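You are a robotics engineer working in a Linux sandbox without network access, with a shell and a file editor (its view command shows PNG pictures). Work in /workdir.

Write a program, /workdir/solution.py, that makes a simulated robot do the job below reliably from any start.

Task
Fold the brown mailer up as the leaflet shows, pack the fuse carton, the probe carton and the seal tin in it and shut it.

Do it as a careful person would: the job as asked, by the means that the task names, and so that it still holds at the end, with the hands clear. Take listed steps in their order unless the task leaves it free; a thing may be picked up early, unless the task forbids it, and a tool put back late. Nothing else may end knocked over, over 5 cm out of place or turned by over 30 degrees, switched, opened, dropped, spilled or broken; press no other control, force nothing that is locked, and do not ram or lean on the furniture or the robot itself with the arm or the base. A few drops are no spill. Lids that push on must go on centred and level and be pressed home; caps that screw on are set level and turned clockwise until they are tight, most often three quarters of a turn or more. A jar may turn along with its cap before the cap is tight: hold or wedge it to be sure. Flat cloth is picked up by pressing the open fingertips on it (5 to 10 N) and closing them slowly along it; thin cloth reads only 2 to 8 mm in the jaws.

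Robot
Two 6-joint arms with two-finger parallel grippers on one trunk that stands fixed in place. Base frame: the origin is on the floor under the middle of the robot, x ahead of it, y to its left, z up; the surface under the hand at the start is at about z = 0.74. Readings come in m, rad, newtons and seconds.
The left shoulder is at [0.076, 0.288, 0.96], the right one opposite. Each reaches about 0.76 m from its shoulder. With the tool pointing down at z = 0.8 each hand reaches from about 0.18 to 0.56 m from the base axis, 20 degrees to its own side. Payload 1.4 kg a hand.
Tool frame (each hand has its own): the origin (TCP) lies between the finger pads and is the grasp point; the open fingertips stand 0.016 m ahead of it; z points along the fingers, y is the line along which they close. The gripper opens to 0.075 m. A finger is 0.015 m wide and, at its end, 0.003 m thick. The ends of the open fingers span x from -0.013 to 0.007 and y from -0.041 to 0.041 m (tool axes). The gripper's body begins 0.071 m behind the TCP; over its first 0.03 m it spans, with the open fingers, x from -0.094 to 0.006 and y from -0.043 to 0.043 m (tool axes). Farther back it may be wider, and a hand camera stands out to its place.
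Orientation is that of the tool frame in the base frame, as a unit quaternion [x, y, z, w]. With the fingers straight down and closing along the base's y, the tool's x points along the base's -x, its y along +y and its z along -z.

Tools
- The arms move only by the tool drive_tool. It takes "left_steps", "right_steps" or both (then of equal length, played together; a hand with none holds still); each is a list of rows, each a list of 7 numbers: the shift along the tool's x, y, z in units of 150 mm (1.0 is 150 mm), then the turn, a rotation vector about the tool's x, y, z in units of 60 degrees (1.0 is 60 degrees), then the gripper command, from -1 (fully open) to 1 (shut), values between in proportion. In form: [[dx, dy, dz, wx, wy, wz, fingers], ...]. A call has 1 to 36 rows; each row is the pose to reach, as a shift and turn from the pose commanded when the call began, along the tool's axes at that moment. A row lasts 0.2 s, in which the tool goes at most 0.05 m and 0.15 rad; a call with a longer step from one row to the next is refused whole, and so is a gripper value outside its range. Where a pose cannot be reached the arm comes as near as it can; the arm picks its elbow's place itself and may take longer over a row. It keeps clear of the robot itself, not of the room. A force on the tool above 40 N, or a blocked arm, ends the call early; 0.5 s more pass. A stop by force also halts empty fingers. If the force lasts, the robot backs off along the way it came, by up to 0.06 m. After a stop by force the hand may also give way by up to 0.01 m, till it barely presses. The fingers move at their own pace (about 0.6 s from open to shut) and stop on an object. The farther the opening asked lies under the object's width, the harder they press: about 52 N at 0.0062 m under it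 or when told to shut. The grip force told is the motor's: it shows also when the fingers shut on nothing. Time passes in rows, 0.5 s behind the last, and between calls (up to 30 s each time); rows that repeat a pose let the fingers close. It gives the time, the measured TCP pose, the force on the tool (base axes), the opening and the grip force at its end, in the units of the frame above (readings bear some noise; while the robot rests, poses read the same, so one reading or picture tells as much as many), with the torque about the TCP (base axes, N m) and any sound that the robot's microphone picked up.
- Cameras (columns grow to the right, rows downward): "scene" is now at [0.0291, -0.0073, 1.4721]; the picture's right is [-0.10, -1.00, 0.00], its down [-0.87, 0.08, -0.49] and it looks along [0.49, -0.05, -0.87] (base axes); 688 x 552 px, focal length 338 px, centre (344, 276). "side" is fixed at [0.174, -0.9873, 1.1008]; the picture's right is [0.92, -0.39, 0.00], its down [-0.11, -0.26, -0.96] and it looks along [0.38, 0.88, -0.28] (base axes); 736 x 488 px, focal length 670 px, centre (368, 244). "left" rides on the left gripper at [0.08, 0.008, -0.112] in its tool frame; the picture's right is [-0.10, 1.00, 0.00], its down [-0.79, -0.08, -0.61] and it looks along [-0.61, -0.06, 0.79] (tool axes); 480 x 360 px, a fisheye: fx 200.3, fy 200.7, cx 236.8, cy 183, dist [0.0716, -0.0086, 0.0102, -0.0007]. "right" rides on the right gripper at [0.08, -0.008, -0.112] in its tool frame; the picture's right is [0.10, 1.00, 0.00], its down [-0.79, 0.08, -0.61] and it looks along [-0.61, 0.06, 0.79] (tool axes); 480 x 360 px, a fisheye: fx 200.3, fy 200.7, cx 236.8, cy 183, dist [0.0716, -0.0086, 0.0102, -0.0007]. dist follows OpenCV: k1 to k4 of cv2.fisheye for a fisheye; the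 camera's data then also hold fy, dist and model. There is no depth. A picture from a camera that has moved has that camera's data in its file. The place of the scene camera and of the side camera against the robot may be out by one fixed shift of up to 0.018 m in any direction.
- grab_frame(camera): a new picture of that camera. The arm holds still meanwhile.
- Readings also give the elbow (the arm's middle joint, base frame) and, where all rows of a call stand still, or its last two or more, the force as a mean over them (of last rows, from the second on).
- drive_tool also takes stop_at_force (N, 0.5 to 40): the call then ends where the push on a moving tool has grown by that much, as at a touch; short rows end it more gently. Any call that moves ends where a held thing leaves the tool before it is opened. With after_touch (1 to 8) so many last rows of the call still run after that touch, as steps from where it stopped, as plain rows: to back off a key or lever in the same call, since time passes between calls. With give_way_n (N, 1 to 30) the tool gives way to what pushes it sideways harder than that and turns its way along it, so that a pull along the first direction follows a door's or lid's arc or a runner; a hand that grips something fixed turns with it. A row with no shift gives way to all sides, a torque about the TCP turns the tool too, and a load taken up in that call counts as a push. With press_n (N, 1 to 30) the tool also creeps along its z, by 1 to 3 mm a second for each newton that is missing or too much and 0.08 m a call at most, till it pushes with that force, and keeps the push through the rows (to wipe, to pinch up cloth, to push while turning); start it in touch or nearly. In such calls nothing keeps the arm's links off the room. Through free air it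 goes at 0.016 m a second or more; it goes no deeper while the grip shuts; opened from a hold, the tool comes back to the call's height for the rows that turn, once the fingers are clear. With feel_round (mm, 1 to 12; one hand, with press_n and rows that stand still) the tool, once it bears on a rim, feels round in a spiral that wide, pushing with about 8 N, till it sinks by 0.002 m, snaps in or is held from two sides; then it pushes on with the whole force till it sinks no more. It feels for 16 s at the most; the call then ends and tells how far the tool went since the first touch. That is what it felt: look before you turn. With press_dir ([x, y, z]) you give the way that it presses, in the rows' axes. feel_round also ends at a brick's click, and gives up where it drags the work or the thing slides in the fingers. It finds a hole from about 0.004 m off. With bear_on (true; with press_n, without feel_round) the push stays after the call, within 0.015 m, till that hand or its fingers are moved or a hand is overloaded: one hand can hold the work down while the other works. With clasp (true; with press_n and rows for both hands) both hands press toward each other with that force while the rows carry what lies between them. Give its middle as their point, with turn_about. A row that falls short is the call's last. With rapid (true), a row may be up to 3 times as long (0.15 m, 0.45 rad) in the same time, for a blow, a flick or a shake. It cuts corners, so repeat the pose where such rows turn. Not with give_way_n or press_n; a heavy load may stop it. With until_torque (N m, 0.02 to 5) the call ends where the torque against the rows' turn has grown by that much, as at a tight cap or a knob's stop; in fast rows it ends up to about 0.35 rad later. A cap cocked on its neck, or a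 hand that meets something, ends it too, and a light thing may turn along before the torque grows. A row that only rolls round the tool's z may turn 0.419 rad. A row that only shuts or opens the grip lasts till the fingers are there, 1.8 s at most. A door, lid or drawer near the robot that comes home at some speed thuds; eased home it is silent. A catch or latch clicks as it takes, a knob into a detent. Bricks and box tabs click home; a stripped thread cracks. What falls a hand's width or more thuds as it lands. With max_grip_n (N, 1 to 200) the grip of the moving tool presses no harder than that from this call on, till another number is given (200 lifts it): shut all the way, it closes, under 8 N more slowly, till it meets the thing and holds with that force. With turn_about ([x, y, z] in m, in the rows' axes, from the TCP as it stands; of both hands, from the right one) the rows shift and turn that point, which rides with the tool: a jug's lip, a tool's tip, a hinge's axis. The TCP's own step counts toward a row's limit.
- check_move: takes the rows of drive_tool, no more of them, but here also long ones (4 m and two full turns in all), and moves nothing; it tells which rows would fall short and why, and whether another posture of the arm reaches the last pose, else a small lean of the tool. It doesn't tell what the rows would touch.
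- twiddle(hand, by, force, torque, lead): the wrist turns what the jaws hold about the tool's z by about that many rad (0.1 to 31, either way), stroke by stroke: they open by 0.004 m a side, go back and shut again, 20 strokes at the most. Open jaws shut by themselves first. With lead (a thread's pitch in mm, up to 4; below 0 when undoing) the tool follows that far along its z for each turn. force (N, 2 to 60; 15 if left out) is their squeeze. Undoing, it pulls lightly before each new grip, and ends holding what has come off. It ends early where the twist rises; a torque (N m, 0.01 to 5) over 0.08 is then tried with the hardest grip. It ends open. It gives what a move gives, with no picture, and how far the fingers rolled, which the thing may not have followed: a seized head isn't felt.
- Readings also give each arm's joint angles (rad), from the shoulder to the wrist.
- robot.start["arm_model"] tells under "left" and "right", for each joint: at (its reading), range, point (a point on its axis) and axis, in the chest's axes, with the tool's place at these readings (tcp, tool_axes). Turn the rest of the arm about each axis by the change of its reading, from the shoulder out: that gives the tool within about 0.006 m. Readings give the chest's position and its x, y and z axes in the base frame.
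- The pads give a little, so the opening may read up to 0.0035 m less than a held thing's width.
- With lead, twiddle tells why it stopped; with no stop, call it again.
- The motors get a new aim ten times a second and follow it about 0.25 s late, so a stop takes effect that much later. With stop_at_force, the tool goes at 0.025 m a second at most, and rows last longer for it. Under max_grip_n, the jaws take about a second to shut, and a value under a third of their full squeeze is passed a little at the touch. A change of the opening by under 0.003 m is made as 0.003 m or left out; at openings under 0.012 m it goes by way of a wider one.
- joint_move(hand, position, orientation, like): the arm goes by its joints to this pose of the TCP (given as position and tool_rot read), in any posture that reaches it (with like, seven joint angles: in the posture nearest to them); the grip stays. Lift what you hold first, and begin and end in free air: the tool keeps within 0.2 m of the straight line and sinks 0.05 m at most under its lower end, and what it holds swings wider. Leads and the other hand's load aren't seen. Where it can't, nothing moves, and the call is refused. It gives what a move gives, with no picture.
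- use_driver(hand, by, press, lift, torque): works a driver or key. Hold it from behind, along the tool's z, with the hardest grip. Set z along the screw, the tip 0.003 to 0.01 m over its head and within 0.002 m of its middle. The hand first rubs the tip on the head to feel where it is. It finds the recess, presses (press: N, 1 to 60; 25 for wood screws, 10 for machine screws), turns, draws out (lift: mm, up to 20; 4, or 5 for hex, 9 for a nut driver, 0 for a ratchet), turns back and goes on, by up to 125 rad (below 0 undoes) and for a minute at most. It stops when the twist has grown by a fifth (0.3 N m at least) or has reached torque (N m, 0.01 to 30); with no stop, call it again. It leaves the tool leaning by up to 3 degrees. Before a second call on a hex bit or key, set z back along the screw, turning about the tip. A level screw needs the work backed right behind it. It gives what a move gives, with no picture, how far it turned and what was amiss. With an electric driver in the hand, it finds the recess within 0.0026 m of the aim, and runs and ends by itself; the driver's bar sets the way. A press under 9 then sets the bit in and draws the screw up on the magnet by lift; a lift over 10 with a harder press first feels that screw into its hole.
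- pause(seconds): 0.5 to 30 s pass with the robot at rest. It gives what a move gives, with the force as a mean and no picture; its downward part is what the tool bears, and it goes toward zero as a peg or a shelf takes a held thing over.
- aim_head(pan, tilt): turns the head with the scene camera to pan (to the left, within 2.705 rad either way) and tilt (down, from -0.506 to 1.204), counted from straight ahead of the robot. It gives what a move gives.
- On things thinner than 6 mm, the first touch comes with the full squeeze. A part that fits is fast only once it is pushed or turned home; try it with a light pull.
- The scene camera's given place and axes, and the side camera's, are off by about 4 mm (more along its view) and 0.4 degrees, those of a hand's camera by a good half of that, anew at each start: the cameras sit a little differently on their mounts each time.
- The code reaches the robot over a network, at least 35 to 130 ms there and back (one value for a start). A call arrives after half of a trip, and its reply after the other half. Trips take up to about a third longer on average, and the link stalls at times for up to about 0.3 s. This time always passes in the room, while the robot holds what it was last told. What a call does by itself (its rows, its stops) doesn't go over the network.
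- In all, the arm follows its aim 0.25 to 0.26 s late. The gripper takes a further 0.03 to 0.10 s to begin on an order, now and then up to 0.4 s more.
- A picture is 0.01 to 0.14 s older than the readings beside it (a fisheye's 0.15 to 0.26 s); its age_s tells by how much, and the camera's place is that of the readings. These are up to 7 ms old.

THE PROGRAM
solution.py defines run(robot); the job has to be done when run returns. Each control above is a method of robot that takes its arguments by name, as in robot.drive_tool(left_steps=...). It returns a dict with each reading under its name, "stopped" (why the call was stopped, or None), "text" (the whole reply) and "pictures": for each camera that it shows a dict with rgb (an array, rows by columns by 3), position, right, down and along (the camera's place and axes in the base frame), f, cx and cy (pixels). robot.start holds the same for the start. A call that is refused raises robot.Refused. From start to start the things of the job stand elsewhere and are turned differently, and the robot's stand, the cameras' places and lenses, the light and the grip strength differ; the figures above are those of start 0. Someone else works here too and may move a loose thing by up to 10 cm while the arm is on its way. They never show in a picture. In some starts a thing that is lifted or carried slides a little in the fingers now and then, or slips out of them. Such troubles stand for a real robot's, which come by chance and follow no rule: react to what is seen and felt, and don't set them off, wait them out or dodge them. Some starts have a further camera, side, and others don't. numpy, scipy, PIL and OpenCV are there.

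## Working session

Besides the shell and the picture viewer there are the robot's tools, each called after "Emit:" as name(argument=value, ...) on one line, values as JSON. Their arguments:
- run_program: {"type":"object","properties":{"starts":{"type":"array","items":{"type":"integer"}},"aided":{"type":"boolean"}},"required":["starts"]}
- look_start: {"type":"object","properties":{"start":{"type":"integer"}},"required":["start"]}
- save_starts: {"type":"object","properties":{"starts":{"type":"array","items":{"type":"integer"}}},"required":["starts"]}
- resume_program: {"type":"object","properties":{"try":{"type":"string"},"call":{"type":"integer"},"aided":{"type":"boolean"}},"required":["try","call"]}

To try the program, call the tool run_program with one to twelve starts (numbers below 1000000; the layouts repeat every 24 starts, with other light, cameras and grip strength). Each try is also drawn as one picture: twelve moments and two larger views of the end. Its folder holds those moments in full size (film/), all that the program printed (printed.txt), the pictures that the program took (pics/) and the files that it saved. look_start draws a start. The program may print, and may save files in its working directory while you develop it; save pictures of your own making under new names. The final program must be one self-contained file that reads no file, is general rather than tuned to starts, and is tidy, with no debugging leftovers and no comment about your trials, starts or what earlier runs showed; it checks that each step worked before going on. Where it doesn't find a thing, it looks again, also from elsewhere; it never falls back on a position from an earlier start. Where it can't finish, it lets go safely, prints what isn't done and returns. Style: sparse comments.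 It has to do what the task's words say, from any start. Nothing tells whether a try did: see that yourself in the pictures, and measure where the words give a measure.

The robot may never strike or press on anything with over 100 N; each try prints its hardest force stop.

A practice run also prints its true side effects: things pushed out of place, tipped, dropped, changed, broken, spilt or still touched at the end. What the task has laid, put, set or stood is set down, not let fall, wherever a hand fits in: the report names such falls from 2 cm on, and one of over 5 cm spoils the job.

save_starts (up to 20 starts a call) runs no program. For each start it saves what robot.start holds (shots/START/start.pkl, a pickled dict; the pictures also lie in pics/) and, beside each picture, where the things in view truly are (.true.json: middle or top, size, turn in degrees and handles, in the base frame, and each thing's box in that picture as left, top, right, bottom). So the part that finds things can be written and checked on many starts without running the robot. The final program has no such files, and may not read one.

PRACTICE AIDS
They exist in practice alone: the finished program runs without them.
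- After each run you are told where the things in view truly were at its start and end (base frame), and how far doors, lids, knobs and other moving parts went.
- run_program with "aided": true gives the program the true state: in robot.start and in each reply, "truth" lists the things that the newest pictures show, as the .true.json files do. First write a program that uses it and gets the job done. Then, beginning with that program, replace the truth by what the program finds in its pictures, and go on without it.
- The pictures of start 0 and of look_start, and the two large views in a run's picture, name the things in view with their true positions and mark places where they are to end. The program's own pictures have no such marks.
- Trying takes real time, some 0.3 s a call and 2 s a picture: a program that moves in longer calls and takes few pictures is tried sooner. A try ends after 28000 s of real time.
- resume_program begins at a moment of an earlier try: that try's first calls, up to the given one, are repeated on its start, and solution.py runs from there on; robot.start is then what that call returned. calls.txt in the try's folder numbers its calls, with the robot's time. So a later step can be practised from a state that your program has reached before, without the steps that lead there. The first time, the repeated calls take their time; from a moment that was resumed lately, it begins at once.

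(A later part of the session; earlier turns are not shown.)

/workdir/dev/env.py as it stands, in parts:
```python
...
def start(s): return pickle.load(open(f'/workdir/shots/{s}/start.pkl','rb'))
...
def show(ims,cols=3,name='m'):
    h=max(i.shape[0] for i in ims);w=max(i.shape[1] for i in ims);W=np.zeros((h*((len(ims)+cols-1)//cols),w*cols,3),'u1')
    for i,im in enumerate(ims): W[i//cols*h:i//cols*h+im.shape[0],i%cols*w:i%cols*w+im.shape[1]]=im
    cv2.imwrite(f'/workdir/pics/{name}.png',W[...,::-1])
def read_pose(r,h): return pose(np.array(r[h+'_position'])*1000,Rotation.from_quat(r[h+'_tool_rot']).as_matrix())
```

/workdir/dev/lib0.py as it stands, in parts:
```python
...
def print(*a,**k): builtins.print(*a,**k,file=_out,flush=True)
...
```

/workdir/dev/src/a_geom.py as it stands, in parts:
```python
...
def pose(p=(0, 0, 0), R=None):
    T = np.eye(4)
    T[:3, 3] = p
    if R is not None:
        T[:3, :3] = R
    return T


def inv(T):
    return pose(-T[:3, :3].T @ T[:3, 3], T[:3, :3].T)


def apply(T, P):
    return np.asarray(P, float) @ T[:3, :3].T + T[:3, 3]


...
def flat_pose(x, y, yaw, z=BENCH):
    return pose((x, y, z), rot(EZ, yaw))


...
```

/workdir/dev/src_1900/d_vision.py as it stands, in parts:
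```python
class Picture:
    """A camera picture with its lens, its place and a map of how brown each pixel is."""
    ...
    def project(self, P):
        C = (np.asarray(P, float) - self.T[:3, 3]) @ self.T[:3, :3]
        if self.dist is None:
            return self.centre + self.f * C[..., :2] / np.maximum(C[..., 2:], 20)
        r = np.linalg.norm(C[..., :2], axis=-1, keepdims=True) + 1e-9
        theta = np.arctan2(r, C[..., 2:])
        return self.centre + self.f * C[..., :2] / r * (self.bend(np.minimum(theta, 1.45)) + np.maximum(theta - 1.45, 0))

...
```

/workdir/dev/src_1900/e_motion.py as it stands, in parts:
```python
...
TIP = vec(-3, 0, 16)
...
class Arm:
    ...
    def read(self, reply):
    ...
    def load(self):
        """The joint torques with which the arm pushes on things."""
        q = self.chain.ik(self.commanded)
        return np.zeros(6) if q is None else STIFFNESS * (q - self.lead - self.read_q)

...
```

```bash
cd /workdir/dev; cat src/e_find.py | sed -n 60,183p; cd ../runs; ls 070_start164/pics | tail -42 | grep png | tr '\n' ' '; echo; ls 070_start158/pics | grep png | tail -70 | tr '\n' ' '
```

```text
    """How near to the robot and how far to its left the bench is seen to reach."""
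    light, white = tones(pic)

    def floor_lines(plan, axis):
        floor, bench = (plan.of(pic, mask & ~pic.card).sum(axis) for mask in (white, ~light))
        return plan.points.mean(axis)[(floor > 0.4 * bench) & (floor > 70), axis]

    near = max(floor_lines(Plan(2.0, 0, (150, 380), (-350, 450)), 0), default=179) + 6
    return near, min(floor_lines(Plan(2.0, 0, (near + 30, near + 480), (400, 800)), 1), default=800) - 6


BOARD, BOARD_LEAN = (428.0, 305.0), 31.0


def on_board(points):
    return np.array([(a, b * sind(BOARD_LEAN), b * cosd(BOARD_LEAN)) for a, b in points])


def find_stand(pic):
    """The pose of the leaflet's stand: origin at the left end of its lower edge, x along that edge."""
    light, white = tones(pic)
    drawings = on_board((a + da, b + db) for a in (75, 215, 355) for b in (45, 130, 215)
                        for da, db in ((0, 0), (-18, 0), (18, 0), (0, -12), (0, 12)))
    gutters = on_board(product((10, 145, 285, 420), range(10, 260, 20)))
    margins = on_board(product(range(20, 420, 25), (6, 295)))
    before = block(range(20, 420, 25), [-10], [0])
    layers = [(cv2.GaussianBlur((2 * mask.astype(np.float32) - 1) * (pic.hidden == 0), (0, 0), 1.5), points)
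              for mask, points in ((pic.card, drawings), (white, gutters), (white, margins), (~light, before))]
    best = (-np.inf, vec(720, -150, -95))
    for step, count in ((vec(10, 10, 3), vec(22, 30, 11)), (vec(2.5, 2.5, 1), vec(6, 6, 4))):
        xs, ys, yaws = (middle + s * np.arange(-n, n + 1) for middle, s, n in zip(best[1], step, count))
        places = block(xs, ys, [BENCH])
        for yaw in yaws:
            score = sum(pic.sample(image, pic.project(places[:, None] + points @ rot(EZ, yaw).T)).mean(1)
                        for image, points in layers)
            best = max(best, (score.max(), vec(*places[score.argmax(), :2], yaw)), key=lambda pair: pair[0])
    return flat_pose(*best[1]) if best[0] > 2 else None


def stand_balls(T):
    board = on_board(product(np.linspace(5, BOARD[0] - 5, 18), np.linspace(0, BOARD[1] - 5, 13))) + (0, 10, 0)
    return balls(apply(T, np.vstack([board, block([5], range(30, 190, 25), [0])])), 17.0)


def stand_piece(T):
    return apply(T, np.vstack([on_board(rectangle((0, BOARD[0]), (0, BOARD[1]))), block((0, BOARD[0]), [190], [0])]))


class Item:
    """One of the things to pack; its frame lies under its middle, with x along its length."""

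    def __init__(self, name, size, colour):
        self.name, self.size, self.colour = name, vec(*size), colour
        self.round, self.T, self.packed = size[0] == size[1], None, False

    def outline(self, margin=0.0):
        a, b = self.size[:2] / 2 + margin
        return np.array([(a * cosd(t), a * sind(t)) for t in range(0, 360, 15)] if self.round else rectangle((-a, a), (-b, b)))

    def corners(self, T=None):
        return apply(self.T if T is None else T, [(x, y, z) for x, y in self.outline() for z in (0, self.size[2])])

    def balls(self, T=None):
        radius = self.size[2] / 2
        ring = np.vstack([resample(self.outline(-radius + 1), 8), [(0, 0)]])
        return balls(apply(self.T if T is None else T, np.column_stack([ring, np.full(len(ring), radius)])), radius)

    def mask(self, pic):
        _, g, b = pic.colour.transpose(2, 0, 1)
        if self.colour == "white":
            return cv2.morphologyEx(tones(pic)[1].astype(np.uint8), cv2.MORPH_CLOSE, np.ones((3, 3), np.uint8)) > 0
        own = pic.warmth < -0.42 if self.colour == "blue" else (g + 8 > 1.7 * (b + 8)) & (pic.warmth > 0.7) & (g - b > 56)
        filled = np.zeros(pic.size, np.uint8)
        joined = cv2.morphologyEx(own.astype(np.uint8), cv2.MORPH_CLOSE, np.ones((5, 5), np.uint8))
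        for contour in cv2.findContours(joined, cv2.RETR_EXTERNAL, cv2.CHAIN_APPROX_SIMPLE)[0]:
            cv2.fillConvexPoly(filled, cv2.convexHull(contour), 1)
        return filled > 0


def make_items():
    return [Item("fuse carton", (72, 44, 16), "yellow"), Item("probe carton", (85, 36, 20), "white"),
            Item("seal tin", (53, 53, 16), "blue")]


def find_item(pics, item, limits, reach):
    """The pose of an item that lies flat within the bench's limits and within reach of where it was, or None."""
    plan, masks = Plan(3.0, item.size[2] - 3, *limits), [item.mask(pic) for pic in pics]
    views = sum(plan.of(pic, np.ones(pic.size)) for pic in pics)
    seen = sum(plan.of(pic, mask) for pic, mask in zip(pics, masks)) / np.maximum(views, 1)
    _, blob, sizes, _ = cv2.connectedComponentsWithStats((seen > 0.6).astype(np.uint8))
    seen *= (blob == 0) | (sizes[blob, cv2.CC_STAT_AREA] * plan.step ** 2 < 2.6 * item.size[0] * item.size[1])
    layers = [(1.3 * seen - 0.3 * np.minimum(views, 1), [item.outline()], []),
              (-1.6 * seen, [item.outline(22)], [item.outline(9)])]
    allowed = 1.0 if item.T is None else np.linalg.norm(plan.points - item.T[:3, 3], axis=2) < reach
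    score, T = plan.search(layers, [0] if item.round else range(0, 180, 10), 85, allowed)
    if score < 0.36:
        return None
    ways = np.array([(cosd(t), sind(t)) for t in range(0, 360, 10)])

    def extent(pic, T):
        uv = pic.project(item.corners(T))
        return uv[(uv @ ways.T).argmax(0)]

    for reach in (10.0, 6.0, 4.0):
        rows, misses = [np.diag([0.05, 0.05, 0.05])], [np.zeros(3)]
        for pic, mask in zip(pics, masks):
            near = np.zeros(pic.size, np.uint8)
            grown = apply(T, [(x, y, z) for x, y in item.outline(reach) for z in (0, item.size[2])])
            pic.fill(near, cv2.convexHull(pic.project(grown).astype(np.float32))[:, 0])
            pixels = np.argwhere(mask & (near > 0) & (pic.hidden == 0))[:, ::-1]
            if len(pixels) < 30:
                continue
            ends = extent(pic, T)
            ok = pic.in_view(ends) & pic.in_view(ends + 3 * ways)
            reached = np.sum(ends * ways, axis=1)
            nudges = [flat_pose(T[0, 3] + dx, T[1, 3] + dy, yaw_of(T) + turn) for dx, dy, turn in np.eye(3)]
            J = np.column_stack([np.sum(extent(pic, N) * ways, axis=1) - reached for N in nudges])
            miss = (pixels @ ways.T).max(0) + 0.3 - reached
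            weight = ok / (1 + (miss / (0.3 * reach * np.linalg.norm(J[:, :2], axis=1).mean() + 1)) ** 2)
            rows.append(J * weight[:, None])
            misses.append(miss * weight)
        dx, dy, turn = np.linalg.lstsq(np.vstack(rows), np.concatenate(misses), None)[0]
        T = flat_pose(T[0, 3] + dx, T[1, 3] + dy, yaw_of(T) + turn * (not item.round))
    return T
522_scene.png 523_scene.png 525_scene.png 526_left.png 534_scene.png 535_scene.png 536_scene.png 538_scene.png 539_left.png 547_scene.png 548_scene.png 549_scene.png 551_scene.png 552_left.png 560_scene.png 561_scene.png 562_scene.png 564_scene.png 565_left.png 573_scene.png 574_scene.png 
485_left.png 493_scene.png 494_left.png 498_scene.png 499_right.png 504_scene.png 505_left.png 536_scene.png 538_scene.png 539_left.png 547_scene.png 548_scene.png 549_scene.png 551_scene.png 552_left.png 567_scene.png 568_scene.png 569_scene.png 570_scene.png 572_scene.png 573_left.png 574_scene.png 576_scene.png 577_left.png 590_scene.png 591_scene.png 592_scene.png 594_scene.png 595_left.png 604_scene.png 605_left.png 610_scene.png 611_scene.png 612_scene.png 613_scene.png 616_scene.png 617_right.png 628_scene.png 629_right.png 634_scene.png 635_scene.png 637_scene.png 638_left.png 642_scene.png 643_left.png 654_scene.png 656_scene.png 657_right.png 661_scene.png 662_right.png 673_scene.png 675_scene.png 676_left.png 681_scene.png 682_left.png 684_scene.png 685_left.png 690_scene.png 691_left.png 693_scene.png 694_left.png 706_scene.png 707_left.png 711_scene.png 712_left.png 715_scene.png 716_right.png 721_scene.png 723_scene.png 724_left.png 
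```

View /workdir/runs/070_start164/film.png

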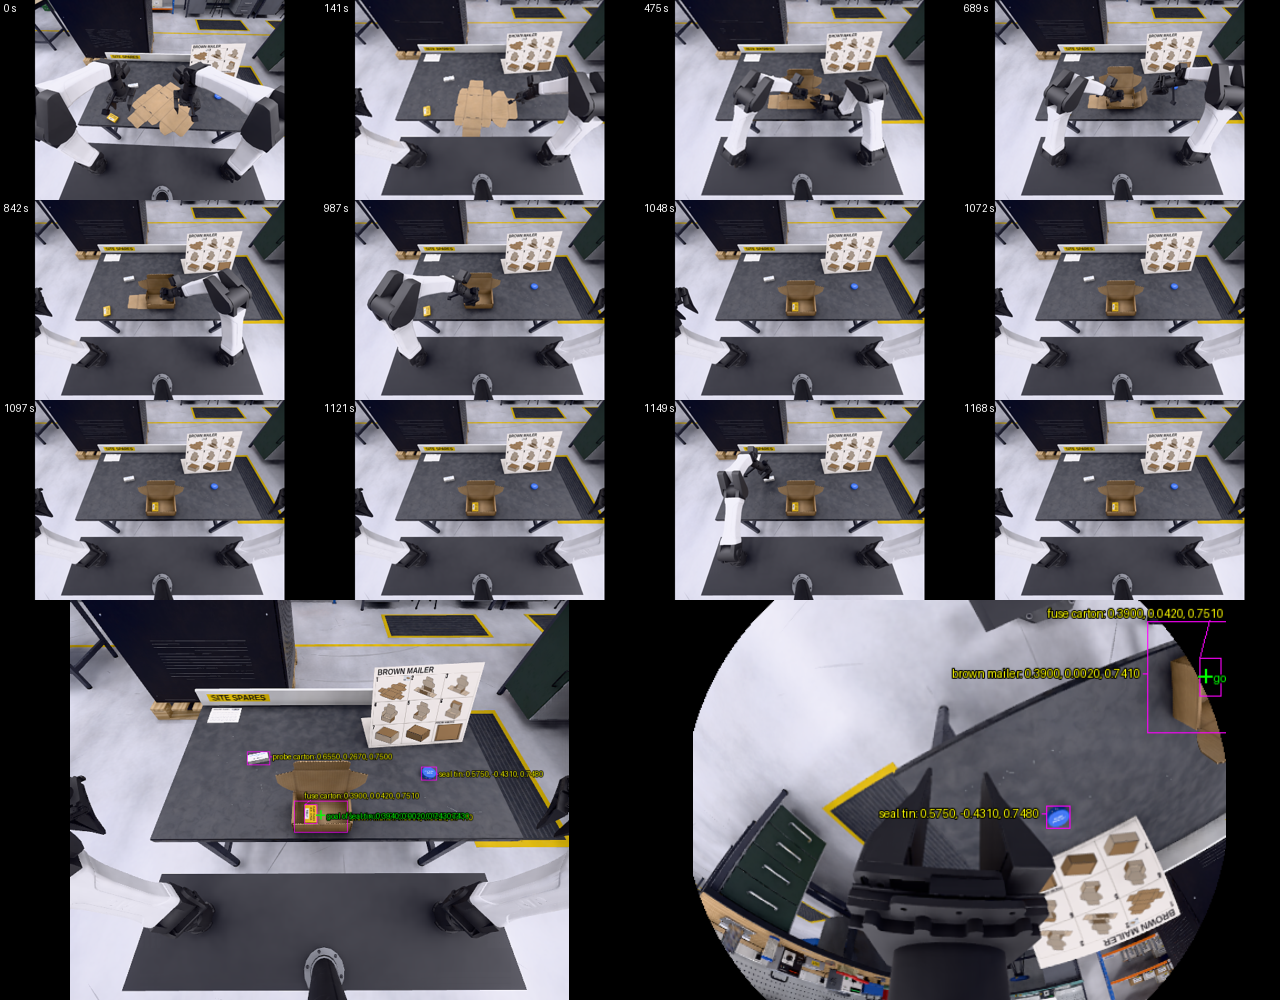

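```bash
cd /workdir/dev; sed -n 486,506p ../runs/070_start164/calls.txt | tr '\n' ';'; echo; sed -n 505,550p ../runs/070_start158/calls.txt | tr '\n' ';'; python3 - <<'E'
exec(open('env.py').read())
def im(p): return cv2.imread(p)[...,::-1]
a=[im(f'/workdir/runs/070_start164/pics/{n}.png') for n in('526_left','539_left','565_left')]+[cv2.resize(im('/workdir/runs/070_start164/pics/525_scene.png')[100:280,100:340],None,fx=2,fy=2)]
a+=[im('/workdir/runs/070_start158/pics/539_left.png'),cv2.resize(im('/workdir/runs/070_start158/pics/538_scene.png')[160:340,80:320],None,fx=2,fy=2),cv2.resize(im('/workdir/runs/070_start158/pics/547_scene.png')[160:340,80:320],None,fx=2,fy=2),im('/workdir/runs/070_start158/pics/552_left.png'),cv2.resize(im('/workdir/runs/070_start158/pics/567_scene.png')[160:340,140:380],None,fx=2,fy=2)]
show(a,3)
for n in('526_left','539_left','565_left'): print(open(f'/workdir/runs/070_start164/pics/{n}.json').read()[:400])
E
```

```text
486 1071.4 s drive_tool;487 1071.5 s grab_frame;488 1071.7 s grab_frame;489 1072.0 s grab_frame;490 1077.1 s drive_tool;491 1077.2 s grab_frame;492 1077.4 s grab_frame;493 1079.2 s drive_tool;494 1080.7 s drive_tool;495 1081.9 s drive_tool;496 1088.2 s drive_tool;497 1089.8 s drive_tool;498 1091.8 s drive_tool;499 1096.2 s drive_tool;500 1096.3 s grab_frame;501 1096.5 s grab_frame;502 1096.9 s grab_frame;503 1101.5 s drive_tool;504 1101.6 s grab_frame;505 1101.8 s grab_frame;506 1103.6 s drive_tool;
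505 1040.3 s drive_tool;506 1040.3 s grab_frame;507 1040.4 s grab_frame;508 1043.1 s drive_tool;509 1045.9 s drive_tool;510 1048.0 s drive_tool;511 1050.2 s drive_tool;512 1052.8 s drive_tool;513 1055.4 s drive_tool;514 1061.1 s drive_tool;515 1061.2 s grab_frame;516 1061.3 s grab_frame;517 1061.7 s grab_frame;518 1067.6 s drive_tool;519 1067.7 s grab_frame;520 1067.8 s grab_frame;521 1069.5 s drive_tool;522 1071.1 s drive_tool;523 1072.3 s drive_tool;524 1073.5 s drive_tool;525 1074.2 s drive_tool;526 1078.5 s drive_tool;527 1079.9 s drive_tool;528 1086.1 s drive_tool;529 1087.4 s pause;530 1088.4 s drive_tool;531 1089.2 s joint_move;532 1090.5 s drive_tool;533 1092.5 s drive_tool;534 1097.8 s drive_tool;535 1097.9 s grab_frame;536 1098.0 s grab_frame;537 1098.3 s grab_frame;538 1098.5 s grab_frame;539 1102.2 s drive_tool;540 1102.3 s grab_frame;541 1102.4 s grab_frame;542 1102.6 s grab_frame;543 1113.7 s drive_tool;544 1113.8 s grab_frame;545 1113.9 s grab_frame;546 1115.5 s drive_tool;547 1117.0 s drive_tool;548 1118.2 s drive_tool;549 1119.4 s drive_tool;550 1120.2 s drive_tool;{"position": [0.5934, 0.392, 0.8558], "right": [0.8971, 0.3996, 0.1886], "down": [-0.0312, -0.3687, 0.929], "along": [0.4408, -0.8392, -0.3183], "f": 200.3, "cx": 236.8, "cy": 183.0, "fy": 200.7, "dist": [0.0716, -0.0086, 0.0102, -0.0007], "model": "fisheye", "age_s": 0.224}
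{"position": [0.5927, 0.3925, 0.8563], "right": [0.8954, 0.4036, 0.1883], "down": [-0.0291, -0.3688, 0.929], "along": [0.4444, -0.8373, -0.3185], "f": 200.3, "cx": 236.8, "cy": 183.0, "fy": 200.7, "dist": [0.0716, -0.0086, 0.0102, -0.0007], "model": "fisheye", "age_s": 0.212}
{"position": [0.5938, 0.3929, 0.8565], "right": [0.8972, 0.3988, 0.1894], "down": [-0.0314, -0.3702, 0.9284], "along": [0.4404, -0.839, -0.3197], "f": 200.3, "cx": 236.8, "cy": 183.0, "fy": 200.7, "dist": [0.0716, -0.0086, 0.0102, -0.0007], "model": "fisheye", "age_s": 0.204}
```

View /workdir/pics/m.png

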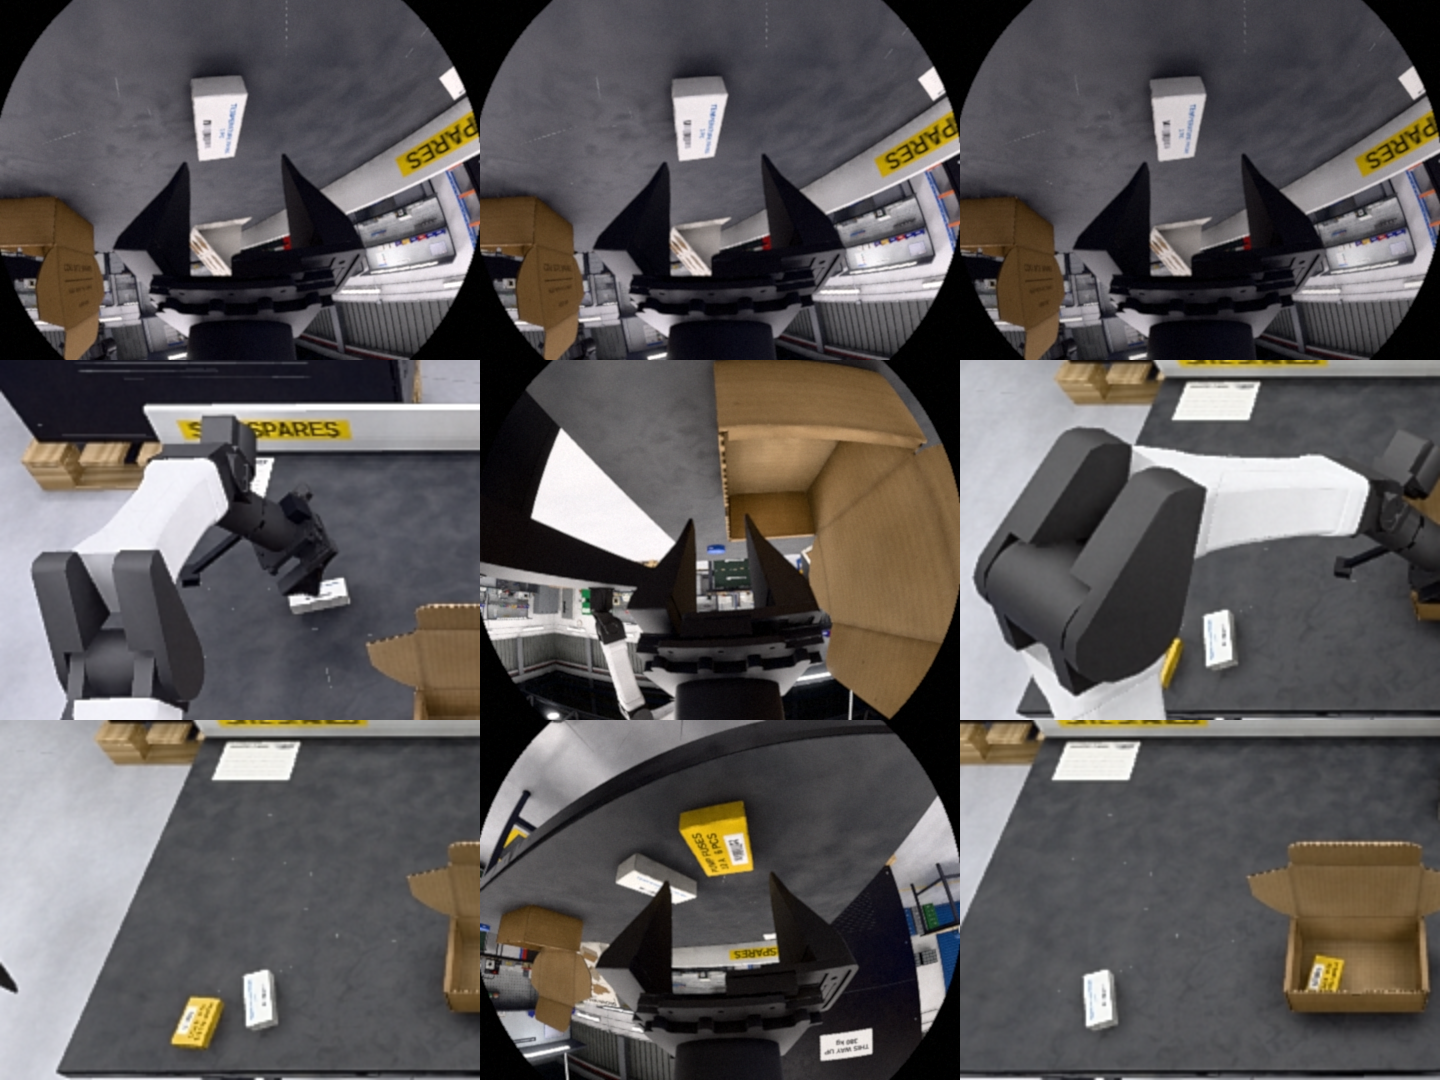

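```bash
cd /workdir/runs; for d in 067_start122 067_start128 067_start129 067_start138 070_start158 070_start164 070_start145; do echo "== $d"; python3 - $d <<'E'
import sys
L=[l.split() for l in open(sys.argv[1]+'/calls.txt')]
t=[float(l[1]) for l in L];k=[l[3] for l in L]
s=['g' if k[i]=='grab_frame' else ('P' if k[i]=='pause' else 'J' if k[i]=='joint_move' else '')+'%.1f'%(t[i]-t[i-1]) for i in range(len(L))]
for i in range(2,len(L)-12):
    if s[i-2:i]==['g','g'] and all(x[0] not in 'gPJ' for x in s[i:i+4]) and 1.5<float(s[i])<2.0 and 1.3<float(s[i+1])<1.8 and float(s[i+2])<1.5: print(L[i][0],L[i][1],' '.join(s[i:i+17]))
E
done; grep -h -B6 -A3 "not in the jaws" 06[0-48]*/out.txt | grep -v " box \|fit " | cut -c1-190 | head -70
```

```text
== 067_start122
71 126.0 1.8 1.6 0.8 5.5 1.4 2.1 4.1 g 5.1 g g 1.7 1.6 1.2 1.3 0.8 4.0
82 148.6 1.7 1.6 1.2 1.3 0.8 4.0 1.5 3.1 1.8 2.3 1.4 2.9 g 5.5 g g 1.6
181 351.9 1.9 1.5 1.2 1.2 1.9 2.4 1.7 1.2 2.0 g g 3.4 2.5 2.0 2.4 g g
492 1082.1 1.8 1.7 1.2 1.2 1.1 3.9 1.4 2.4 1.9 2.2 1.5 2.6 g g g 5.2 g
510 1111.2 1.8 1.7 1.2 0.8 4.3 1.4 7.4 g g 3.5 2.2 2.4 7.4 g g g g
530 1150.0 1.6 1.6 1.3 1.2 0.9 4.2 1.4 5.9 g g 3.5 2.2 2.5 7.4 g g g
551 1188.5 1.7 1.6 1.2 1.3 0.8 4.1 1.4 3.9 3.2 g g 3.3 2.5 2.4 6.7 g g
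== 067_start128
45 79.4 1.6 1.6 1.2 1.1 0.8 3.9 1.4 1.8 1.8 2.2 1.3 2.8 g 3.8 g g 1.5
148 295.2 1.9 1.4 1.2 1.1 1.8 2.6 1.5 1.2 2.0 g g 2.7 2.0 5.1 3.9 g g
350 746.2 1.9 1.4 1.2 1.1 1.8 2.6 1.5 1.2 2.0 g g 1.9 1.4 1.2 1.3 1.8 2.6
361 761.1 1.9 1.4 1.2 1.3 1.8 2.6 1.5 1.2 2.0 g g 2.0 1.4 1.1 1.2 1.8 2.3
555 1151.0 1.6 1.5 1.2 1.1 0.8 4.0 2.0 2.3 1.9 2.6 2.7 g g g 5.4 g g
572 1178.8 1.8 1.6 1.1 1.2 0.8 3.7 1.9 P1.4 1.7 J0.8 1.8 1.7 2.0 2.9 g g g
592 1209.9 1.7 1.6 1.2 1.2 0.8 3.9 1.3 4.2 g g 3.3 2.0 2.4 6.0 g g g
613 1243.9 1.7 1.6 1.2 1.1 0.8 4.5 1.4 8.0 g g 3.5 2.1 2.4 7.3 g g g
635 1284.8 1.6 1.6 1.2 1.2 0.7 3.6 1.9 2.8 3.5 g g 3.1 2.4 2.1 6.6 g g
== 067_start129
45 88.8 1.8 1.6 1.2 0.9 3.9 1.4 2.9 1.8 2.2 1.3 2.7 g 3.2 g g 1.9 1.6
60 114.1 1.9 1.6 1.2 0.8 3.6 1.4 1.8 1.8 2.2 1.4 2.8 g 4.3 g g 1.7 1.6
75 139.0 1.7 1.6 1.2 1.1 1.2 0.8 3.9 1.5 0.8 P1.4 2.8 J0.8 1.4 2.0 2.6 g 4.1
94 168.2 1.6 1.6 1.2 1.2 1.2 0.8 4.0 1.7 P1.3 2.9 J0.8 1.8 1.4 2.0 2.7 g 4.2
113 198.8 1.6 1.6 1.2 1.2 1.2 0.8 3.8 1.4 2.9 1.8 2.1 1.6 2.9 g 3.8 J0.8 g
== 067_start138
43 85.9 1.8 1.7 1.2 1.2 0.9 4.0 1.5 4.7 1.8 2.3 1.4 2.7 g 4.5 g g 1.7
59 116.0 1.7 1.6 1.3 1.2 0.9 4.0 1.5 4.1 1.8 2.3 1.4 2.9 g 4.6 g g 1.5
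130 269.4 1.9 1.5 1.2 1.2 1.8 2.7 1.6 1.3 2.0 g g 2.7 2.0 4.9 4.0 g g
501 1098.0 1.8 1.6 1.3 1.2 0.8 4.3 1.4 4.6 g g 3.4 2.2 2.5 6.1 g g g
560 1199.5 1.7 1.6 1.3 1.2 0.8 4.0 1.6 4.1 3.5 g g 3.1 2.4 2.3 6.5 g g
== 070_start158
80 125.0 1.6 1.6 1.2 1.1 1.2 0.8 3.7 1.4 2.0 2.3 2.1 1.4 2.9 g 3.5 J0.8 g
98 152.9 1.8 1.6 1.1 1.2 0.8 3.7 1.4 4.5 1.7 2.2 1.4 2.6 g 5.4 g g 1.5
156 276.5 1.9 1.4 1.1 1.2 1.7 2.6 1.6 1.2 1.9 g g 2.7 2.0 4.9 3.9 g g
521 1069.5 1.7 1.6 1.2 1.2 0.7 4.3 1.4 6.2 P1.3 1.0 J0.8 1.3 2.0 5.3 g g g
546 1115.5 1.6 1.5 1.2 1.2 0.8 4.0 1.4 1.8 1.8 2.1 1.4 2.8 g g g 3.8 g
564 1141.7 1.8 1.5 1.2 1.2 0.7 4.8 1.3 5.6 g g 4.0 2.0 2.4 5.2 g g g
== 070_start164
45 86.5 1.8 1.7 1.2 1.2 0.9 4.4 1.4 2.7 1.8 2.2 1.5 2.9 g 5.4 g g 1.5
458 1015.9 1.8 1.7 1.2 1.3 0.8 3.9 1.4 2.3 5.1 g g 3.4 2.2 2.4 5.5 g g
480 1055.0 1.8 1.6 0.9 6.1 1.4 2.1 4.3 g g g 5.1 g g 1.8 1.5 1.2 6.3
493 1079.2 1.8 1.5 1.2 6.3 1.6 2.0 4.4 g g g 4.6 g g 1.8 1.6 0.9 6.5
506 1103.6 1.8 1.6 0.9 6.5 1.4 2.0 4.4 g g g 4.6 g g 2.0 1.6 0.9 6.0
== 070_start145
45 87.0 1.8 1.6 1.2 1.3 1.2 0.8 3.9 1.4 5.6 1.8 2.3 1.4 2.9 g 3.5 g g
62 118.0 1.7 1.7 1.2 1.2 0.9 3.8 1.4 2.3 1.8 2.3 1.4 2.7 g 3.5 g g 1.6
504 1097.3 1.8 1.7 1.2 1.3 1.2 1.0 3.9 1.4 5.5 g g 3.3 2.1 2.4 5.9 g g
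526 1134.6 1.8 1.7 1.2 1.2 0.9 3.9 1.4 5.0 g g 3.6 2.0 2.4 7.5 g g g
547 1171.6 1.7 1.7 1.2 1.2 0.9 4.2 1.4 4.0 2.9 g g 3.3 2.2 2.4 6.7 g g
[547] found prob [334.  388.5] 18 ([357, 381, 750] 18.0 0) | fuse [341.5 478.6] 33 ([363, 480, 748] -147.0 0) | seal [ 347.2 -410.8] 0 ([361, -416, 748] -38.0 0)
[551] down l at [-388.9  -42.4    6.1] off [ 0.5 -2.7  2.9] push [-1.7  3.7 -7.6] felt [ -2.5   3.2 -10.9] w 69.0
[554] gripped l at [-388.9  -41.1   10. ] off [ 0.5 -1.5  0.3] push [-0.4  0.7 -1.3] felt [-0.3 -0.1  0.3] w 36.0
   ![557] stopped in row 7 (left hand): the held thing left the tool; the commanded pose is now the measured one
Trying to pack the probe carton: the probe carton is not in the jaws.
[563] -- pack the probe carton
[565] found prob [399.5 308.2] 34 ([416, 301, 750] 36.0 0) | fuse [341.5 478.6] 33 ([363, 480, 748] -147.0 0) | seal [ 347.2 -410.8] 0 ([361, -416, 748] -38.0 0)
--
[618] found prob [392.4  57.7] -5 IN[-52.4   2.9   3. ] ([409, 53, 753] -6.0 0) | fuse [397.    4.4] 1 IN[0.8 7.3 2.9] ([408, 1, 751] 176.0 0) | seal [ 344.2 -409.9] 0 ([361, -416, 748] -38.
[623] down r at [415.4 -48.2   0.6] off [-1.1 -2.1  3.3] push [ 0.4  0.9 -3.5] felt [ 1.   0.5 -5.7] w 74.8
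[626] gripped r at [415.3 -48.1   5.1] off [-1.2 -1.9  0.6] push [ 0.2  0.1 -0.6] felt [ 0.  -0.2  0.3] w 53.0
   ![628] stopped in row 4 (right hand): the held thing left the tool; the commanded pose is now the measured one
Trying to pack the seal tin: the seal tin is not in the jaws.
[634] -- pack the seal tin
[636] found prob [392.4  57.7] -5 IN[-52.4   2.9   3. ] ([409, 53, 753] -6.0 0) | fuse [397.    4.4] 1 IN[0.9 7.3 2.9] ([408, 1, 751] 176.0 0) | seal [ 353.4 -395. ] 0 ([365, -400, 748] -53.
--
[42] found prob [450.2 340.1] 3 ([447, 333, 750] 4.0 0) | fuse [382.9 272.4] 161 ([378, 264, 748] -20.0 0) | seal [ 385. -391.] 0 ([378, -396, 748] 39.0 0)
[46] down l at [-298.4  197.8    4.4] off [-1.  -0.7  4.2] push [ 1.5  1.2 -5. ] felt [ 1.4  1.4 -7.8] w 68.8
[49] gripped l at [-299.   196.9    7.1] off [-1.5 -1.5  0.5] push [ 0.3  0.2 -0.9] felt [-0.2 -0.4  0.3] w 43.4
   ![51] stopped in row 4 (left hand): the held thing left the tool; the commanded pose is now the measured one
Trying to set the fuse carton aside: the fuse carton is not in the jaws.
[56] -- set the fuse carton aside
[57] found prob [450.2 340.1] 3 ([447, 333, 750] 4.0 0) | fuse [382.2 269.1] 162 ([379, 263, 748] -20.0 0) | seal [ 385. -391.] 0 ([378, -396, 748] 39.0 0)
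[60] found prob [450.2 340.1] 3 ([447, 333, 750] 4.0 0) | fuse [382.7 271.2] 161 ([379, 263, 748] -20.0 0) | seal [ 385. -391.] 0 ([378, -396, 748] 39.0 0)
```

```bash
cd /workdir/runs; grep -h "\] \(down\|gripped\) [lr] " 064*/out.txt 068*/out.txt | awk '{print}' | sed 's/felt.*\] w/w/' | cut -c1-130 | grep gripped | head -90
```

```text
[52] gripped l at [ 312.1 -160.8    7.9] off [-0.5  0.3  1.5] push [-0.5 -0.1 -1.5] w 35.1
[71] gripped r at [-182.6  252.6    6.8] off [ 3.6  0.4 -0.1] push [-0.4  0.  -0.8] w 53.2
[91] gripped l at [ 317.6 -291.     5.5] off [ 0.2  0.5 -0.1] push [0.  0.1 0.4] w 43.2
[555] gripped l at [-388.2  -55.     7.5] off [ 0.  -2.1  0.7] push [-0.5  0.8 -1.5] w 35.4
[579] gripped l at [-462.5 -125.3   10.8] off [ 0.3 -1.3  1. ] push [-0.4  0.4 -0.4] w 42.9
[603] gripped r at [458.3 -26.6   4.8] off [-1.  -0.6  0.3] push [ 0.1 -0.  -0.2] w 53.2
[51] gripped r at [282.6 114.    8.2] off [ 0.9 -1.4  0.6] push [-0.2  0.4 -0.9] w 52.8
[514] gripped l at [-379.8  207.1   22.6] off [0.5 0.3 2.9] push [-0.2  1.  -1.5] w 34.8
[542] gripped l at [-385.9  -96.1   17.7] off [-1.4  1.2  1.7] push [ 0.   0.3 -0.9] w 43.5
[566] gripped r at [415.6 -65.7   8.6] off [ 1.7 -2.   2.2] push [-0.3  0.3 -0.9] w 52.8
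[52] gripped r at [ 23.9 414.7   7.2] off [-1.6 -1.5  2.5] push [ 1.2  0.7 -2.2] w 53.0
[71] gripped l at [ 210.2 -155.7    7.5] off [1.2 2.5 1.2] push [-0.3 -0.6 -1.4] w 43.5
[534] gripped l at [-462.7   -4.5   10.7] off [ 1.  -1.   0.2] push [-0.4  0.8 -1.2] w 35.0
[558] gripped l at [-370.5  -18.2   14.9] off [-0.9 -1.3  0.4] push [-0.   0.6 -1. ] w 43.5
[582] gripped r at [411.  -56.7   5.4] off [-0.8 -2.8  0.4] push [ 0.   0.2 -0.4] w 53.3
[51] gripped l at [ 153.7 -318.3    7.6] off [1.1 1.5 0.8] push [-0.4 -0.2 -1.2] w 35.3
[70] gripped r at [126.4 409.6   7.5] off [ 2.  -1.5  0.1] push [-0.5  0.3 -1.2] w 52.9
[90] gripped l at [  21.1 -312.1    6.6] off [ 2.8 -0.7  0.6] push [-0.4  0.1 -0.6] w 43.2
[554] gripped l at [-388.9  -41.1   10. ] off [ 0.5 -1.5  0.3] push [-0.4  0.7 -1.3] w 36.0
[576] gripped l at [-306.    10.8   10.4] off [-0.2 -2.4  0.4] push [-0.3  0.9 -2.2] w 35.3
[600] gripped l at [-484.7  -52.4    8.8] off [ 0.6 -2.5 -0.3] push [-0.3  0.7 -1.3] w 46.6
[626] gripped r at [415.3 -48.1   5.1] off [-1.2 -1.9  0.6] push [ 0.2  0.1 -0.6] w 53.0
[648] gripped r at [400.5 -43.3   4.5] off [-0.2 -2.5  0.6] push [ 0.1  0.4 -0.9] w 53.0
[51] gripped l at [ 310.7 -129.8    5.4] off [ 2.4  1.9 -0.3] push [-0.3 -0.1 -0.8] w 43.4
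[522] gripped l at [-270.4  266.8   15.5] off [-0.4 -0.6  5.5] push [ 0.3  1.  -1.5] w 36.1
[546] gripped l at [-389.3  -15.8    8.3] off [ 0.8 -2.4  0.3] push [-0.3  1.6 -2.7] w 43.4
[570] gripped r at [438.8 178.7   8.2] off [-0.3 -0.9  2.3] push [ 0.2  0.5 -0.8] w 52.4
[49] gripped l at [-299.   196.9    7.1] off [-1.5 -1.5  0.5] push [ 0.3  0.2 -0.9] w 43.4
[67] gripped l at [-295.   196.2    8.6] off [-1.2 -2.8  0.1] push [ 0.4  0.5 -0.9] w 43.2
[87] gripped r at [ 200.4 -239.6    7.4] off [-2.1 -0.7  0.1] push [ 0.3  0.  -0.6] w 52.8
[106] gripped l at [-306.8  295.1    8.6] off [-1.7 -1.1  0.7] push [ 0.3  0.2 -0.7] w 35.2
[595] gripped l at [-503.2  -65.5   14.9] off [0.1 0.6 0.9] push [-0.5  0.3 -0.5] w 35.8
[620] gripped l at [-413.6  -38.2   12.4] off [ 0.1 -1.2  0.9] push [-0.4  0.8 -1.8] w 43.8
[644] gripped r at [416.6 -40.9   6.7] off [-0.5 -0.8  1. ] push [ 0.1  0.2 -0.8] w 53.0
[51] gripped r at [-265.6 -307.4    7.1] off [-1.3  2.3  0.1] push [ 0.3 -0.5 -0.8] w 53.0
[597] gripped l at [-458.2  -77.3   12.7] off [ 0.2 -2.8  0.4] push [-0.1  0.4 -0.6] w 35.1
[621] gripped l at [-500.7   61.8   12.5] off [-0.7 -1.2  0.6] push [ 0.2 -0.   0.2] w 43.2
[646] gripped r at [419.4 -57.3   6.2] off [-0.3 -1.8  0.9] push [ 0.2  0.3 -1.1] w 52.9
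[51] gripped l at [-180.1  342.3   10.1] off [1.1 0.7 2.3] push [-0.7 -0.2 -1.2] w 43.6
[70] gripped l at [-162.7  269.7   10.2] off [-0.  -0.7  3.1] push [-0.6  0.1 -1.7] w 35.2
[577] gripped l at [-463.6   29.8    9.7] off [-0.3 -2.2 -1.5] push [ 0.1  0.4 -0.4] w 35.4
[600] gripped l at [-444.2  -93.    11.8] off [ 1.4 -1.  -0.6] push [-0.1 -0.2  0.6] w 45.2
[624] gripped r at [ 428.2 -126.2    8.1] off [0.5 0.3 1.7] push [ 0.2  0.3 -2.4] w 53.2
[51] gripped l at [-197.3 -182.     7.5] off [ 2.8 -2.4 -0.8] push [-0.2 -0.1  0.1] w 43.2
[83] gripped l at [-325.2  -65.9    9.8] off [-0.4  0.1  7.4] push [-1.2  0.9 -2. ] w 35.2
[583] gripped l at [-464.     9.3   11.2] off [ 1.6 -1.6 -0.4] push [-0.1  0.2 -0.5] w 35.3
[607] gripped l at [-387.1  -46.7   12. ] off [ 1.  -0.8  1.5] push [-0.   0.7 -1.6] w 43.1
[632] gripped r at [443.4  89.6   2.7] off [ 0.7 -2.   1. ] push [-0.   0.3 -0.5] w 52.7
[49] gripped l at [-289.4  136.3    6.9] off [-0.9 -2.3 -1.2] push [0.  0.2 0.7] w 43.5
[68] gripped l at [-236.1  278.3    4. ] off [-0.6 -1.  -2. ] push [0.1 0.1 0.3] w 35.2
[534] gripped l at [-485.9  -57.2    8.5] off [ 1.8 -2.2  0.3] push [-0.3  0.9 -1.3] w 35.2
[558] gripped l at [-388.   -38.8    8.2] off [-0.6 -1.5  0.3] push [-0.1  0.6 -0.6] w 45.7
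[583] gripped r at [418.3  21.    3.2] off [ 0.7 -1.6  1.3] push [-0.1  0.3 -0.6] w 53.0
[49] gripped l at [-218.4  123.9    8.5] off [-2.9  0.8  1.1] push [ 0.5  0.  -0.1] w 43.1
[545] gripped l at [-386.4  100.8    9.6] off [ 0.4 -2.5  1.6] push [-0.  -0.1 -0.2] w 35.0
[569] gripped l at [-390.8  -35.7   15.6] off [-1.3 -1.4  2.1] push [-0.3  0.9 -1.7] w 44.2
[594] gripped r at [398.  -46.6   4.3] off [-1.2 -0.5  0.5] push [ 0.2 -0.1 -0.2] w 53.2
[51] gripped r at [-186.1 -178.3    8.7] off [-0.5  1.7  0.7] push [ 0.6 -0.5 -1.6] w 52.5
[70] gripped l at [218.6 334.1   7.3] off [-1.8  0.5 -0.6] push [ 0.5 -0.1 -0.5] w 43.2
[89] gripped l at [229.1 218.5   9.1] off [-1.1  2.2  1. ] push [ 0.1 -0.3 -0.5] w 35.2
[616] gripped l at [-510.5   68.2    9.3] off [ 0.8 -3.2  0.4] push [-0.5  0.9 -1.4] w 35.2
[640] gripped l at [-485.6  -60.3   11.1] off [ 0.4 -2.6 -0. ] push [-0.4  0.7 -1.1] w 43.7
[669] gripped r at [409.4  10.6   6.5] off [ 0.9 -0.6  1.3] push [-0.1  0.5 -1.2] w 53.0
[51] gripped l at [ 160.9 -251.8    7.1] off [-1.5  0.4  2.5] push [ 0.7 -0.1 -1.9] w 35.2
[67] gripped r at [228.4 190.9   9.3] off [ 0.4 -0.3  0.6] push [-0.1  0.1 -0.7] w 52.6
[86] gripped l at [  47.7 -240.1    8.8] off [0.2 0.3 2. ] push [-0.4  0.2 -1.8] w 43.2
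[50] gripped l at [-338.3   17.9    8.1] off [ 0.3 -1.2  2.5] push [ 0.1 -0.1 -1.6] w 43.4
[66] gripped l at [-312.7  186.6    6.7] off [-0.2 -2.5 -1.2] push [0.  0.2 0.2] w 35.0
[52] gripped l at [-152.7 -245.2   12.9] off [0.9 0.3 0.7] push [-0.5 -0.2 -0.6] w 35.2
[67] gripped l at [-259.7 -131.8   10. ] off [ 2.9 -0.1 -1.1] push [-0.6  0.  -0.3] w 43.6
[84] gripped r at [291.1 273.3   5.3] off [ 2.1 -0.5  0.1] push [-0.3  0.1 -0.4] w 52.6
[50] gripped r at [-305.8  226.8   11.3] off [-0.9 -1.7  1.5] push [ 1.1 -0.1 -3.4] w 52.6
[66] gripped l at [180.9 329.7   6.2] off [ 0.6 -0.7  0.6] push [ 0.  -0.3 -1. ] w 35.0
[40] gripped l at [-250.6  207.8    8.4] off [-0.6 -2.4  0.2] push [-0.   0.2 -0.3] w 43.5
[56] gripped r at [ 275.8 -382.7    7.7] off [-1.5 -1.8  0.3] push [ 0.3  0.3 -0.6] w 51.8
[73] gripped l at [-132.9  317.7    7.4] off [-0.6 -0.9  2.4] push [ 0.3  0.6 -1.1] w 35.4
```

```bash
cd /workdir/runs; grep -h -B3 -A3 "gripped l at \[-379.8\|gripped l at \[-270.4\|gripped l at \[-325.2" 064*/out.txt | cut -c1-230; cd ../dev; cat src/f_eyes.py; python3 - <<'E'
exec(open('env.py').read())
import json
class P: pass
for n in ('526_left','565_left'):
    d=json.load(open(f'/workdir/runs/070_start164/pics/{n}.json'));d['rgb']=cv2.imread(f'/workdir/runs/070_start164/pics/{n}.png')[...,::-1].copy()
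    pic=Picture('left',d)
    # pose of the carton from the four top corners in the picture
    uv=np.array([(194,90),(247,91),(233,156),(199,160)],float) if n[1]=='2' else np.array([(193,93),(245,93),(232,157),(198,160)],float)
    from scipy.optimize import least_squares
    def corners(p): return apply(flat_pose(p[0],p[1],p[2])@pose((0,0,p[3])),[(-42.5,-18,20),(-42.5,18,20),(42.5,18,20),(42.5,-18,20)])
    r=least_squares(lambda p:(pic.project(corners(p))-uv).ravel(),[655,267,-76,0]);print(n,r.x,r.fun)
    st=start(20);mount=inv(read_pose(st,'left'))@Picture('left',st['pictures']['left']).T
    T=pic.T@inv(mount);C=flat_pose(*r.x[:3])@pose((0,0,r.x[3]))
    print(' tool z',T[:3,2]*100,'y',T[:3,1]*100,'tip',apply(T,TIP),'tips in carton frame',apply(inv(C)@T,[(-3,-30,16),(-3,30,16)]))
E
```

```text
[509] found prob [584.3 385. ] -3 ([585, 377, 750] 176.0 0) | fuse [280.5 377.7] 61 ([289, 376, 748] 46.0 0) | seal [ 336.2 -410.1] 0 ([326, -412, 748] -134.0 0)
[511] down l at [-380.8  207.    13.7] off [-0.4  0.2  1.3] push [-0.1  0.6 -0.9] felt [-0.5  2.7 -0.6] w 59.2
[512] down box [384, -3, 741] -90.0 0 back_ear-=90 outer-=90 top-=91 inner-=88 front_ear-=90 back=89 lid=4
[514] gripped l at [-379.8  207.1   22.6] off [0.5 0.3 2.9] push [-0.2  1.  -1.5] felt [-0.1 -0.3  0.3] w 34.8
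[515] gripped box [384, -3, 741] -90.0 0 back_ear-=90 outer-=90 top-=91 inner-=88 front_ear-=90 back=89 lid=4 tuck=17
[519] fit  m=0.91 s=0.97 n=431 [386.4   2.7 740. ] -89.2 | true [384, -3, 741] -90.0 
[520] set down l at [-36.1  11.9  24.6] off [ 9.2  8.3 19.6] push [ 1.2  3.5 -8. ] felt [  1.    3.7 -10.9] w 34.8
--
[514] found prob [652.2 273.1] 102 ([655, 267, 750] -76.0 0) | fuse [356.4 383.8] 14 ([360, 386, 748] -164.0 0) | seal [ 571.1 -433.9] 0 ([575, -431, 748] 88.0 0)
[519] down l at [-270.   267.5    7.5] off [-0.1  0.1  3.8] push [ 0.2  0.9 -0.9] felt [ 0.   1.2 -3. ] w 68.6
[520] down box [391, 2, 741] -90.0 0 back_ear-=90 outer-=90 inner-=88 top-=91 back=89 front_ear-=90 lid=-1 tuck=18 front=90 back_ear+=90
[522] gripped l at [-270.4  266.8   15.5] off [-0.4 -0.6  5.5] push [ 0.3  1.  -1.5] felt [-0.2  0.8  0.1] w 36.1
[523] gripped box [391, 2, 741] -90.0 0 back_ear-=90 outer-=90 inner-=88 top-=91 back=89 front_ear-=90 lid=-1 tuck=18 front=90 back_ear+=90
[527] fit  m=0.90 s=0.96 n=433 [386.6   2.4 740. ] -89.4 | true [391, 2, 741] -90.0 
[528] set down l at [-38.5   8.2  16.7] off [ 7.7  3.5 11.7] push [ 0.3  2.3 -5.2] felt [ 1.   3.3 -7.4] w 35.3
--
[77] found prob [627.4 288.7] 78 ([626, 303, 750] 82.0 0) | fuse [334.7 391.3] -19 ([329, 395, 748] 159.0 0) | seal [ 484.6 -437.5] 0 ([497, -430, 748] 77.0 0)
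[80] down l at [-327.2  -65.4   10.2] off [-2.4  0.6 13.7] push [-1.2  1.  -2.4] felt [-0.7  0.6 -4.4] w 69.3
[81] down box [464, 1, 741] -130.0 0 
[83] gripped l at [-325.2  -65.9    9.8] off [-0.4  0.1  7.4] push [-1.2  0.9 -2. ] felt [-0.   0.7 -0.8] w 35.2
[84] gripped box [464, 1, 741] -130.0 0 
[87] set down l at [-305.  -373.6    9.2] off [-2.1  0.8  6.3] push [-1.5  1.5 -4. ] felt [-2.   1.3 -6.8] w 35.2
[88] set down box [464, 1, 741] -130.0 0 


class Eyes:
    """Takes pictures, and learns from them how far the joints' readings and the cameras' places are off."""

    def __init__(self, rig):
        self.rig = rig
        arm = np.r_[np.radians([1.2, 1.0, 1.2, 2.5, 2.5, 3.0]), 2.5, 2.5, 2.5, 0.004, 0.004, 0.004]
        self.errors = np.zeros(30)
        self.cov = np.diag(np.r_[arm, arm, 10, 10, 10, 0.007, 0.007, 0.007] ** 2)

    def picture(self, name):
        pic = Picture(name, self.rig.robot.grab_frame(camera=name)["pictures"][name])
        pic.given = pic.T.copy()
        self.place(pic)
        for arm in self.rig.arms.values():
            pieces = arm.shape().pieces()
            pic.hide(pieces[:3] if arm.name == name else pieces, 3 if name in (arm.name, "scene") else 5)
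        pic.hide([PLATE], 3)
        return pic

    def place(self, pic):
        pic.gain = np.zeros((6, 30))
        if pic.name == "scene":
            R = pic.given[:3, :3]
            pic.T = pose(pic.given[:3, 3] + self.errors[24:27], R @ expm(self.errors[27:]))
            pic.gain[:, 24:] = block_diag(np.eye(3), R)
            pic.spread = np.diag(vec(0.3, 0.3, 0.3, 0.0004, 0.0004, 0.0004) ** 2)
            return
        arm, k = self.rig.arms[pic.name], 12 * HANDS.index(pic.name)
        q = arm.chain.ik(pic.given @ inv(arm.mount))
        q = arm.read_q if q is None else q
        T, J = arm.chain.jacobian(q + arm.error(q, arm.load()), arm.mount[:3, 3])
        pic.T = T @ arm.mount @ pose(self.errors[k + 6:k + 9], expm(self.errors[k + 9:k + 12]))
        pic.gain[:, k:k + 12] = np.hstack([J, block_diag(pic.T[:3, :3], pic.T[:3, :3])])

    def learn(self, pics, box, shift=15.0):
        """Fits the flat blank in pictures taken at one moment and refines the calibration by it."""
        A = np.vstack([pic.gain for pic in pics])
        S = A @ self.cov @ A.T + 2 * block_diag(*[pic.spread for pic in pics])
        wide = np.sqrt(S.diagonal().reshape(-1, 6)[:, 3:].max()) > 0.02
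        fitted = fit_mailer(pics, box, shift, reach=(25, 20, 14, 10, 7, 5, 3, 3, 2)[0 if wide else 3:], spread=S)
        good = [pic for pic in pics if pic.match > 0.8]
        if len(good) < len(pics):
            for pic in good:
                self.place(pic)
            return self.learn(good, box, shift) if good else None
        K = self.cov @ A.T @ np.linalg.inv(S)
        self.errors = self.errors + K @ fitted.camera_shift
        self.cov = self.cov - K @ (S - fitted.camera_cov) @ K.T
        for k, arm in enumerate(self.rig.arms.values()):
            before = arm.T
            arm.offset = self.errors[12 * k:12 * k + 6]
            arm.aim = arm.aim.but(T=arm.T @ inv(before) @ arm.aim.T)
        return fitted

    def doubt(self, arm, q):
        """How far off the fingertips may be in this posture, in mm."""
        k = 12 * HANDS.index(arm.name)
        J = arm.chain.jacobian(q, TIP)[1][:3]
        return np.sqrt(np.trace(J @ self.cov[k:k + 6, k:k + 6] @ J.T))
526_left [649.8 271.2 -74.    5.8] [-1.8  3.4  3.1 -0.7  0.3 -2.3 -2.  -2.1]
 tool z [ 36.7 -43.8 -82.1] y [86.9 47.6 13.4] tip [661.1 269.9 795.9] tips in carton frame [[ 10.9 -18.5  46. ]
 [ -2.1  39.5  54.1]]
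565_left [650.4 269.1 -74.    5.3] [-1.7  2.9  2.8 -0.4  0.2 -2.6 -1.6 -1.4]
 tool z [ 36.6 -43.7 -82.1] y [87.  47.5 13.5] tip [661.4 270.9 796.4] tips in carton frame [[  7.8 -17.9  47. ]
 [ -5.2  40.1  55.1]]
```

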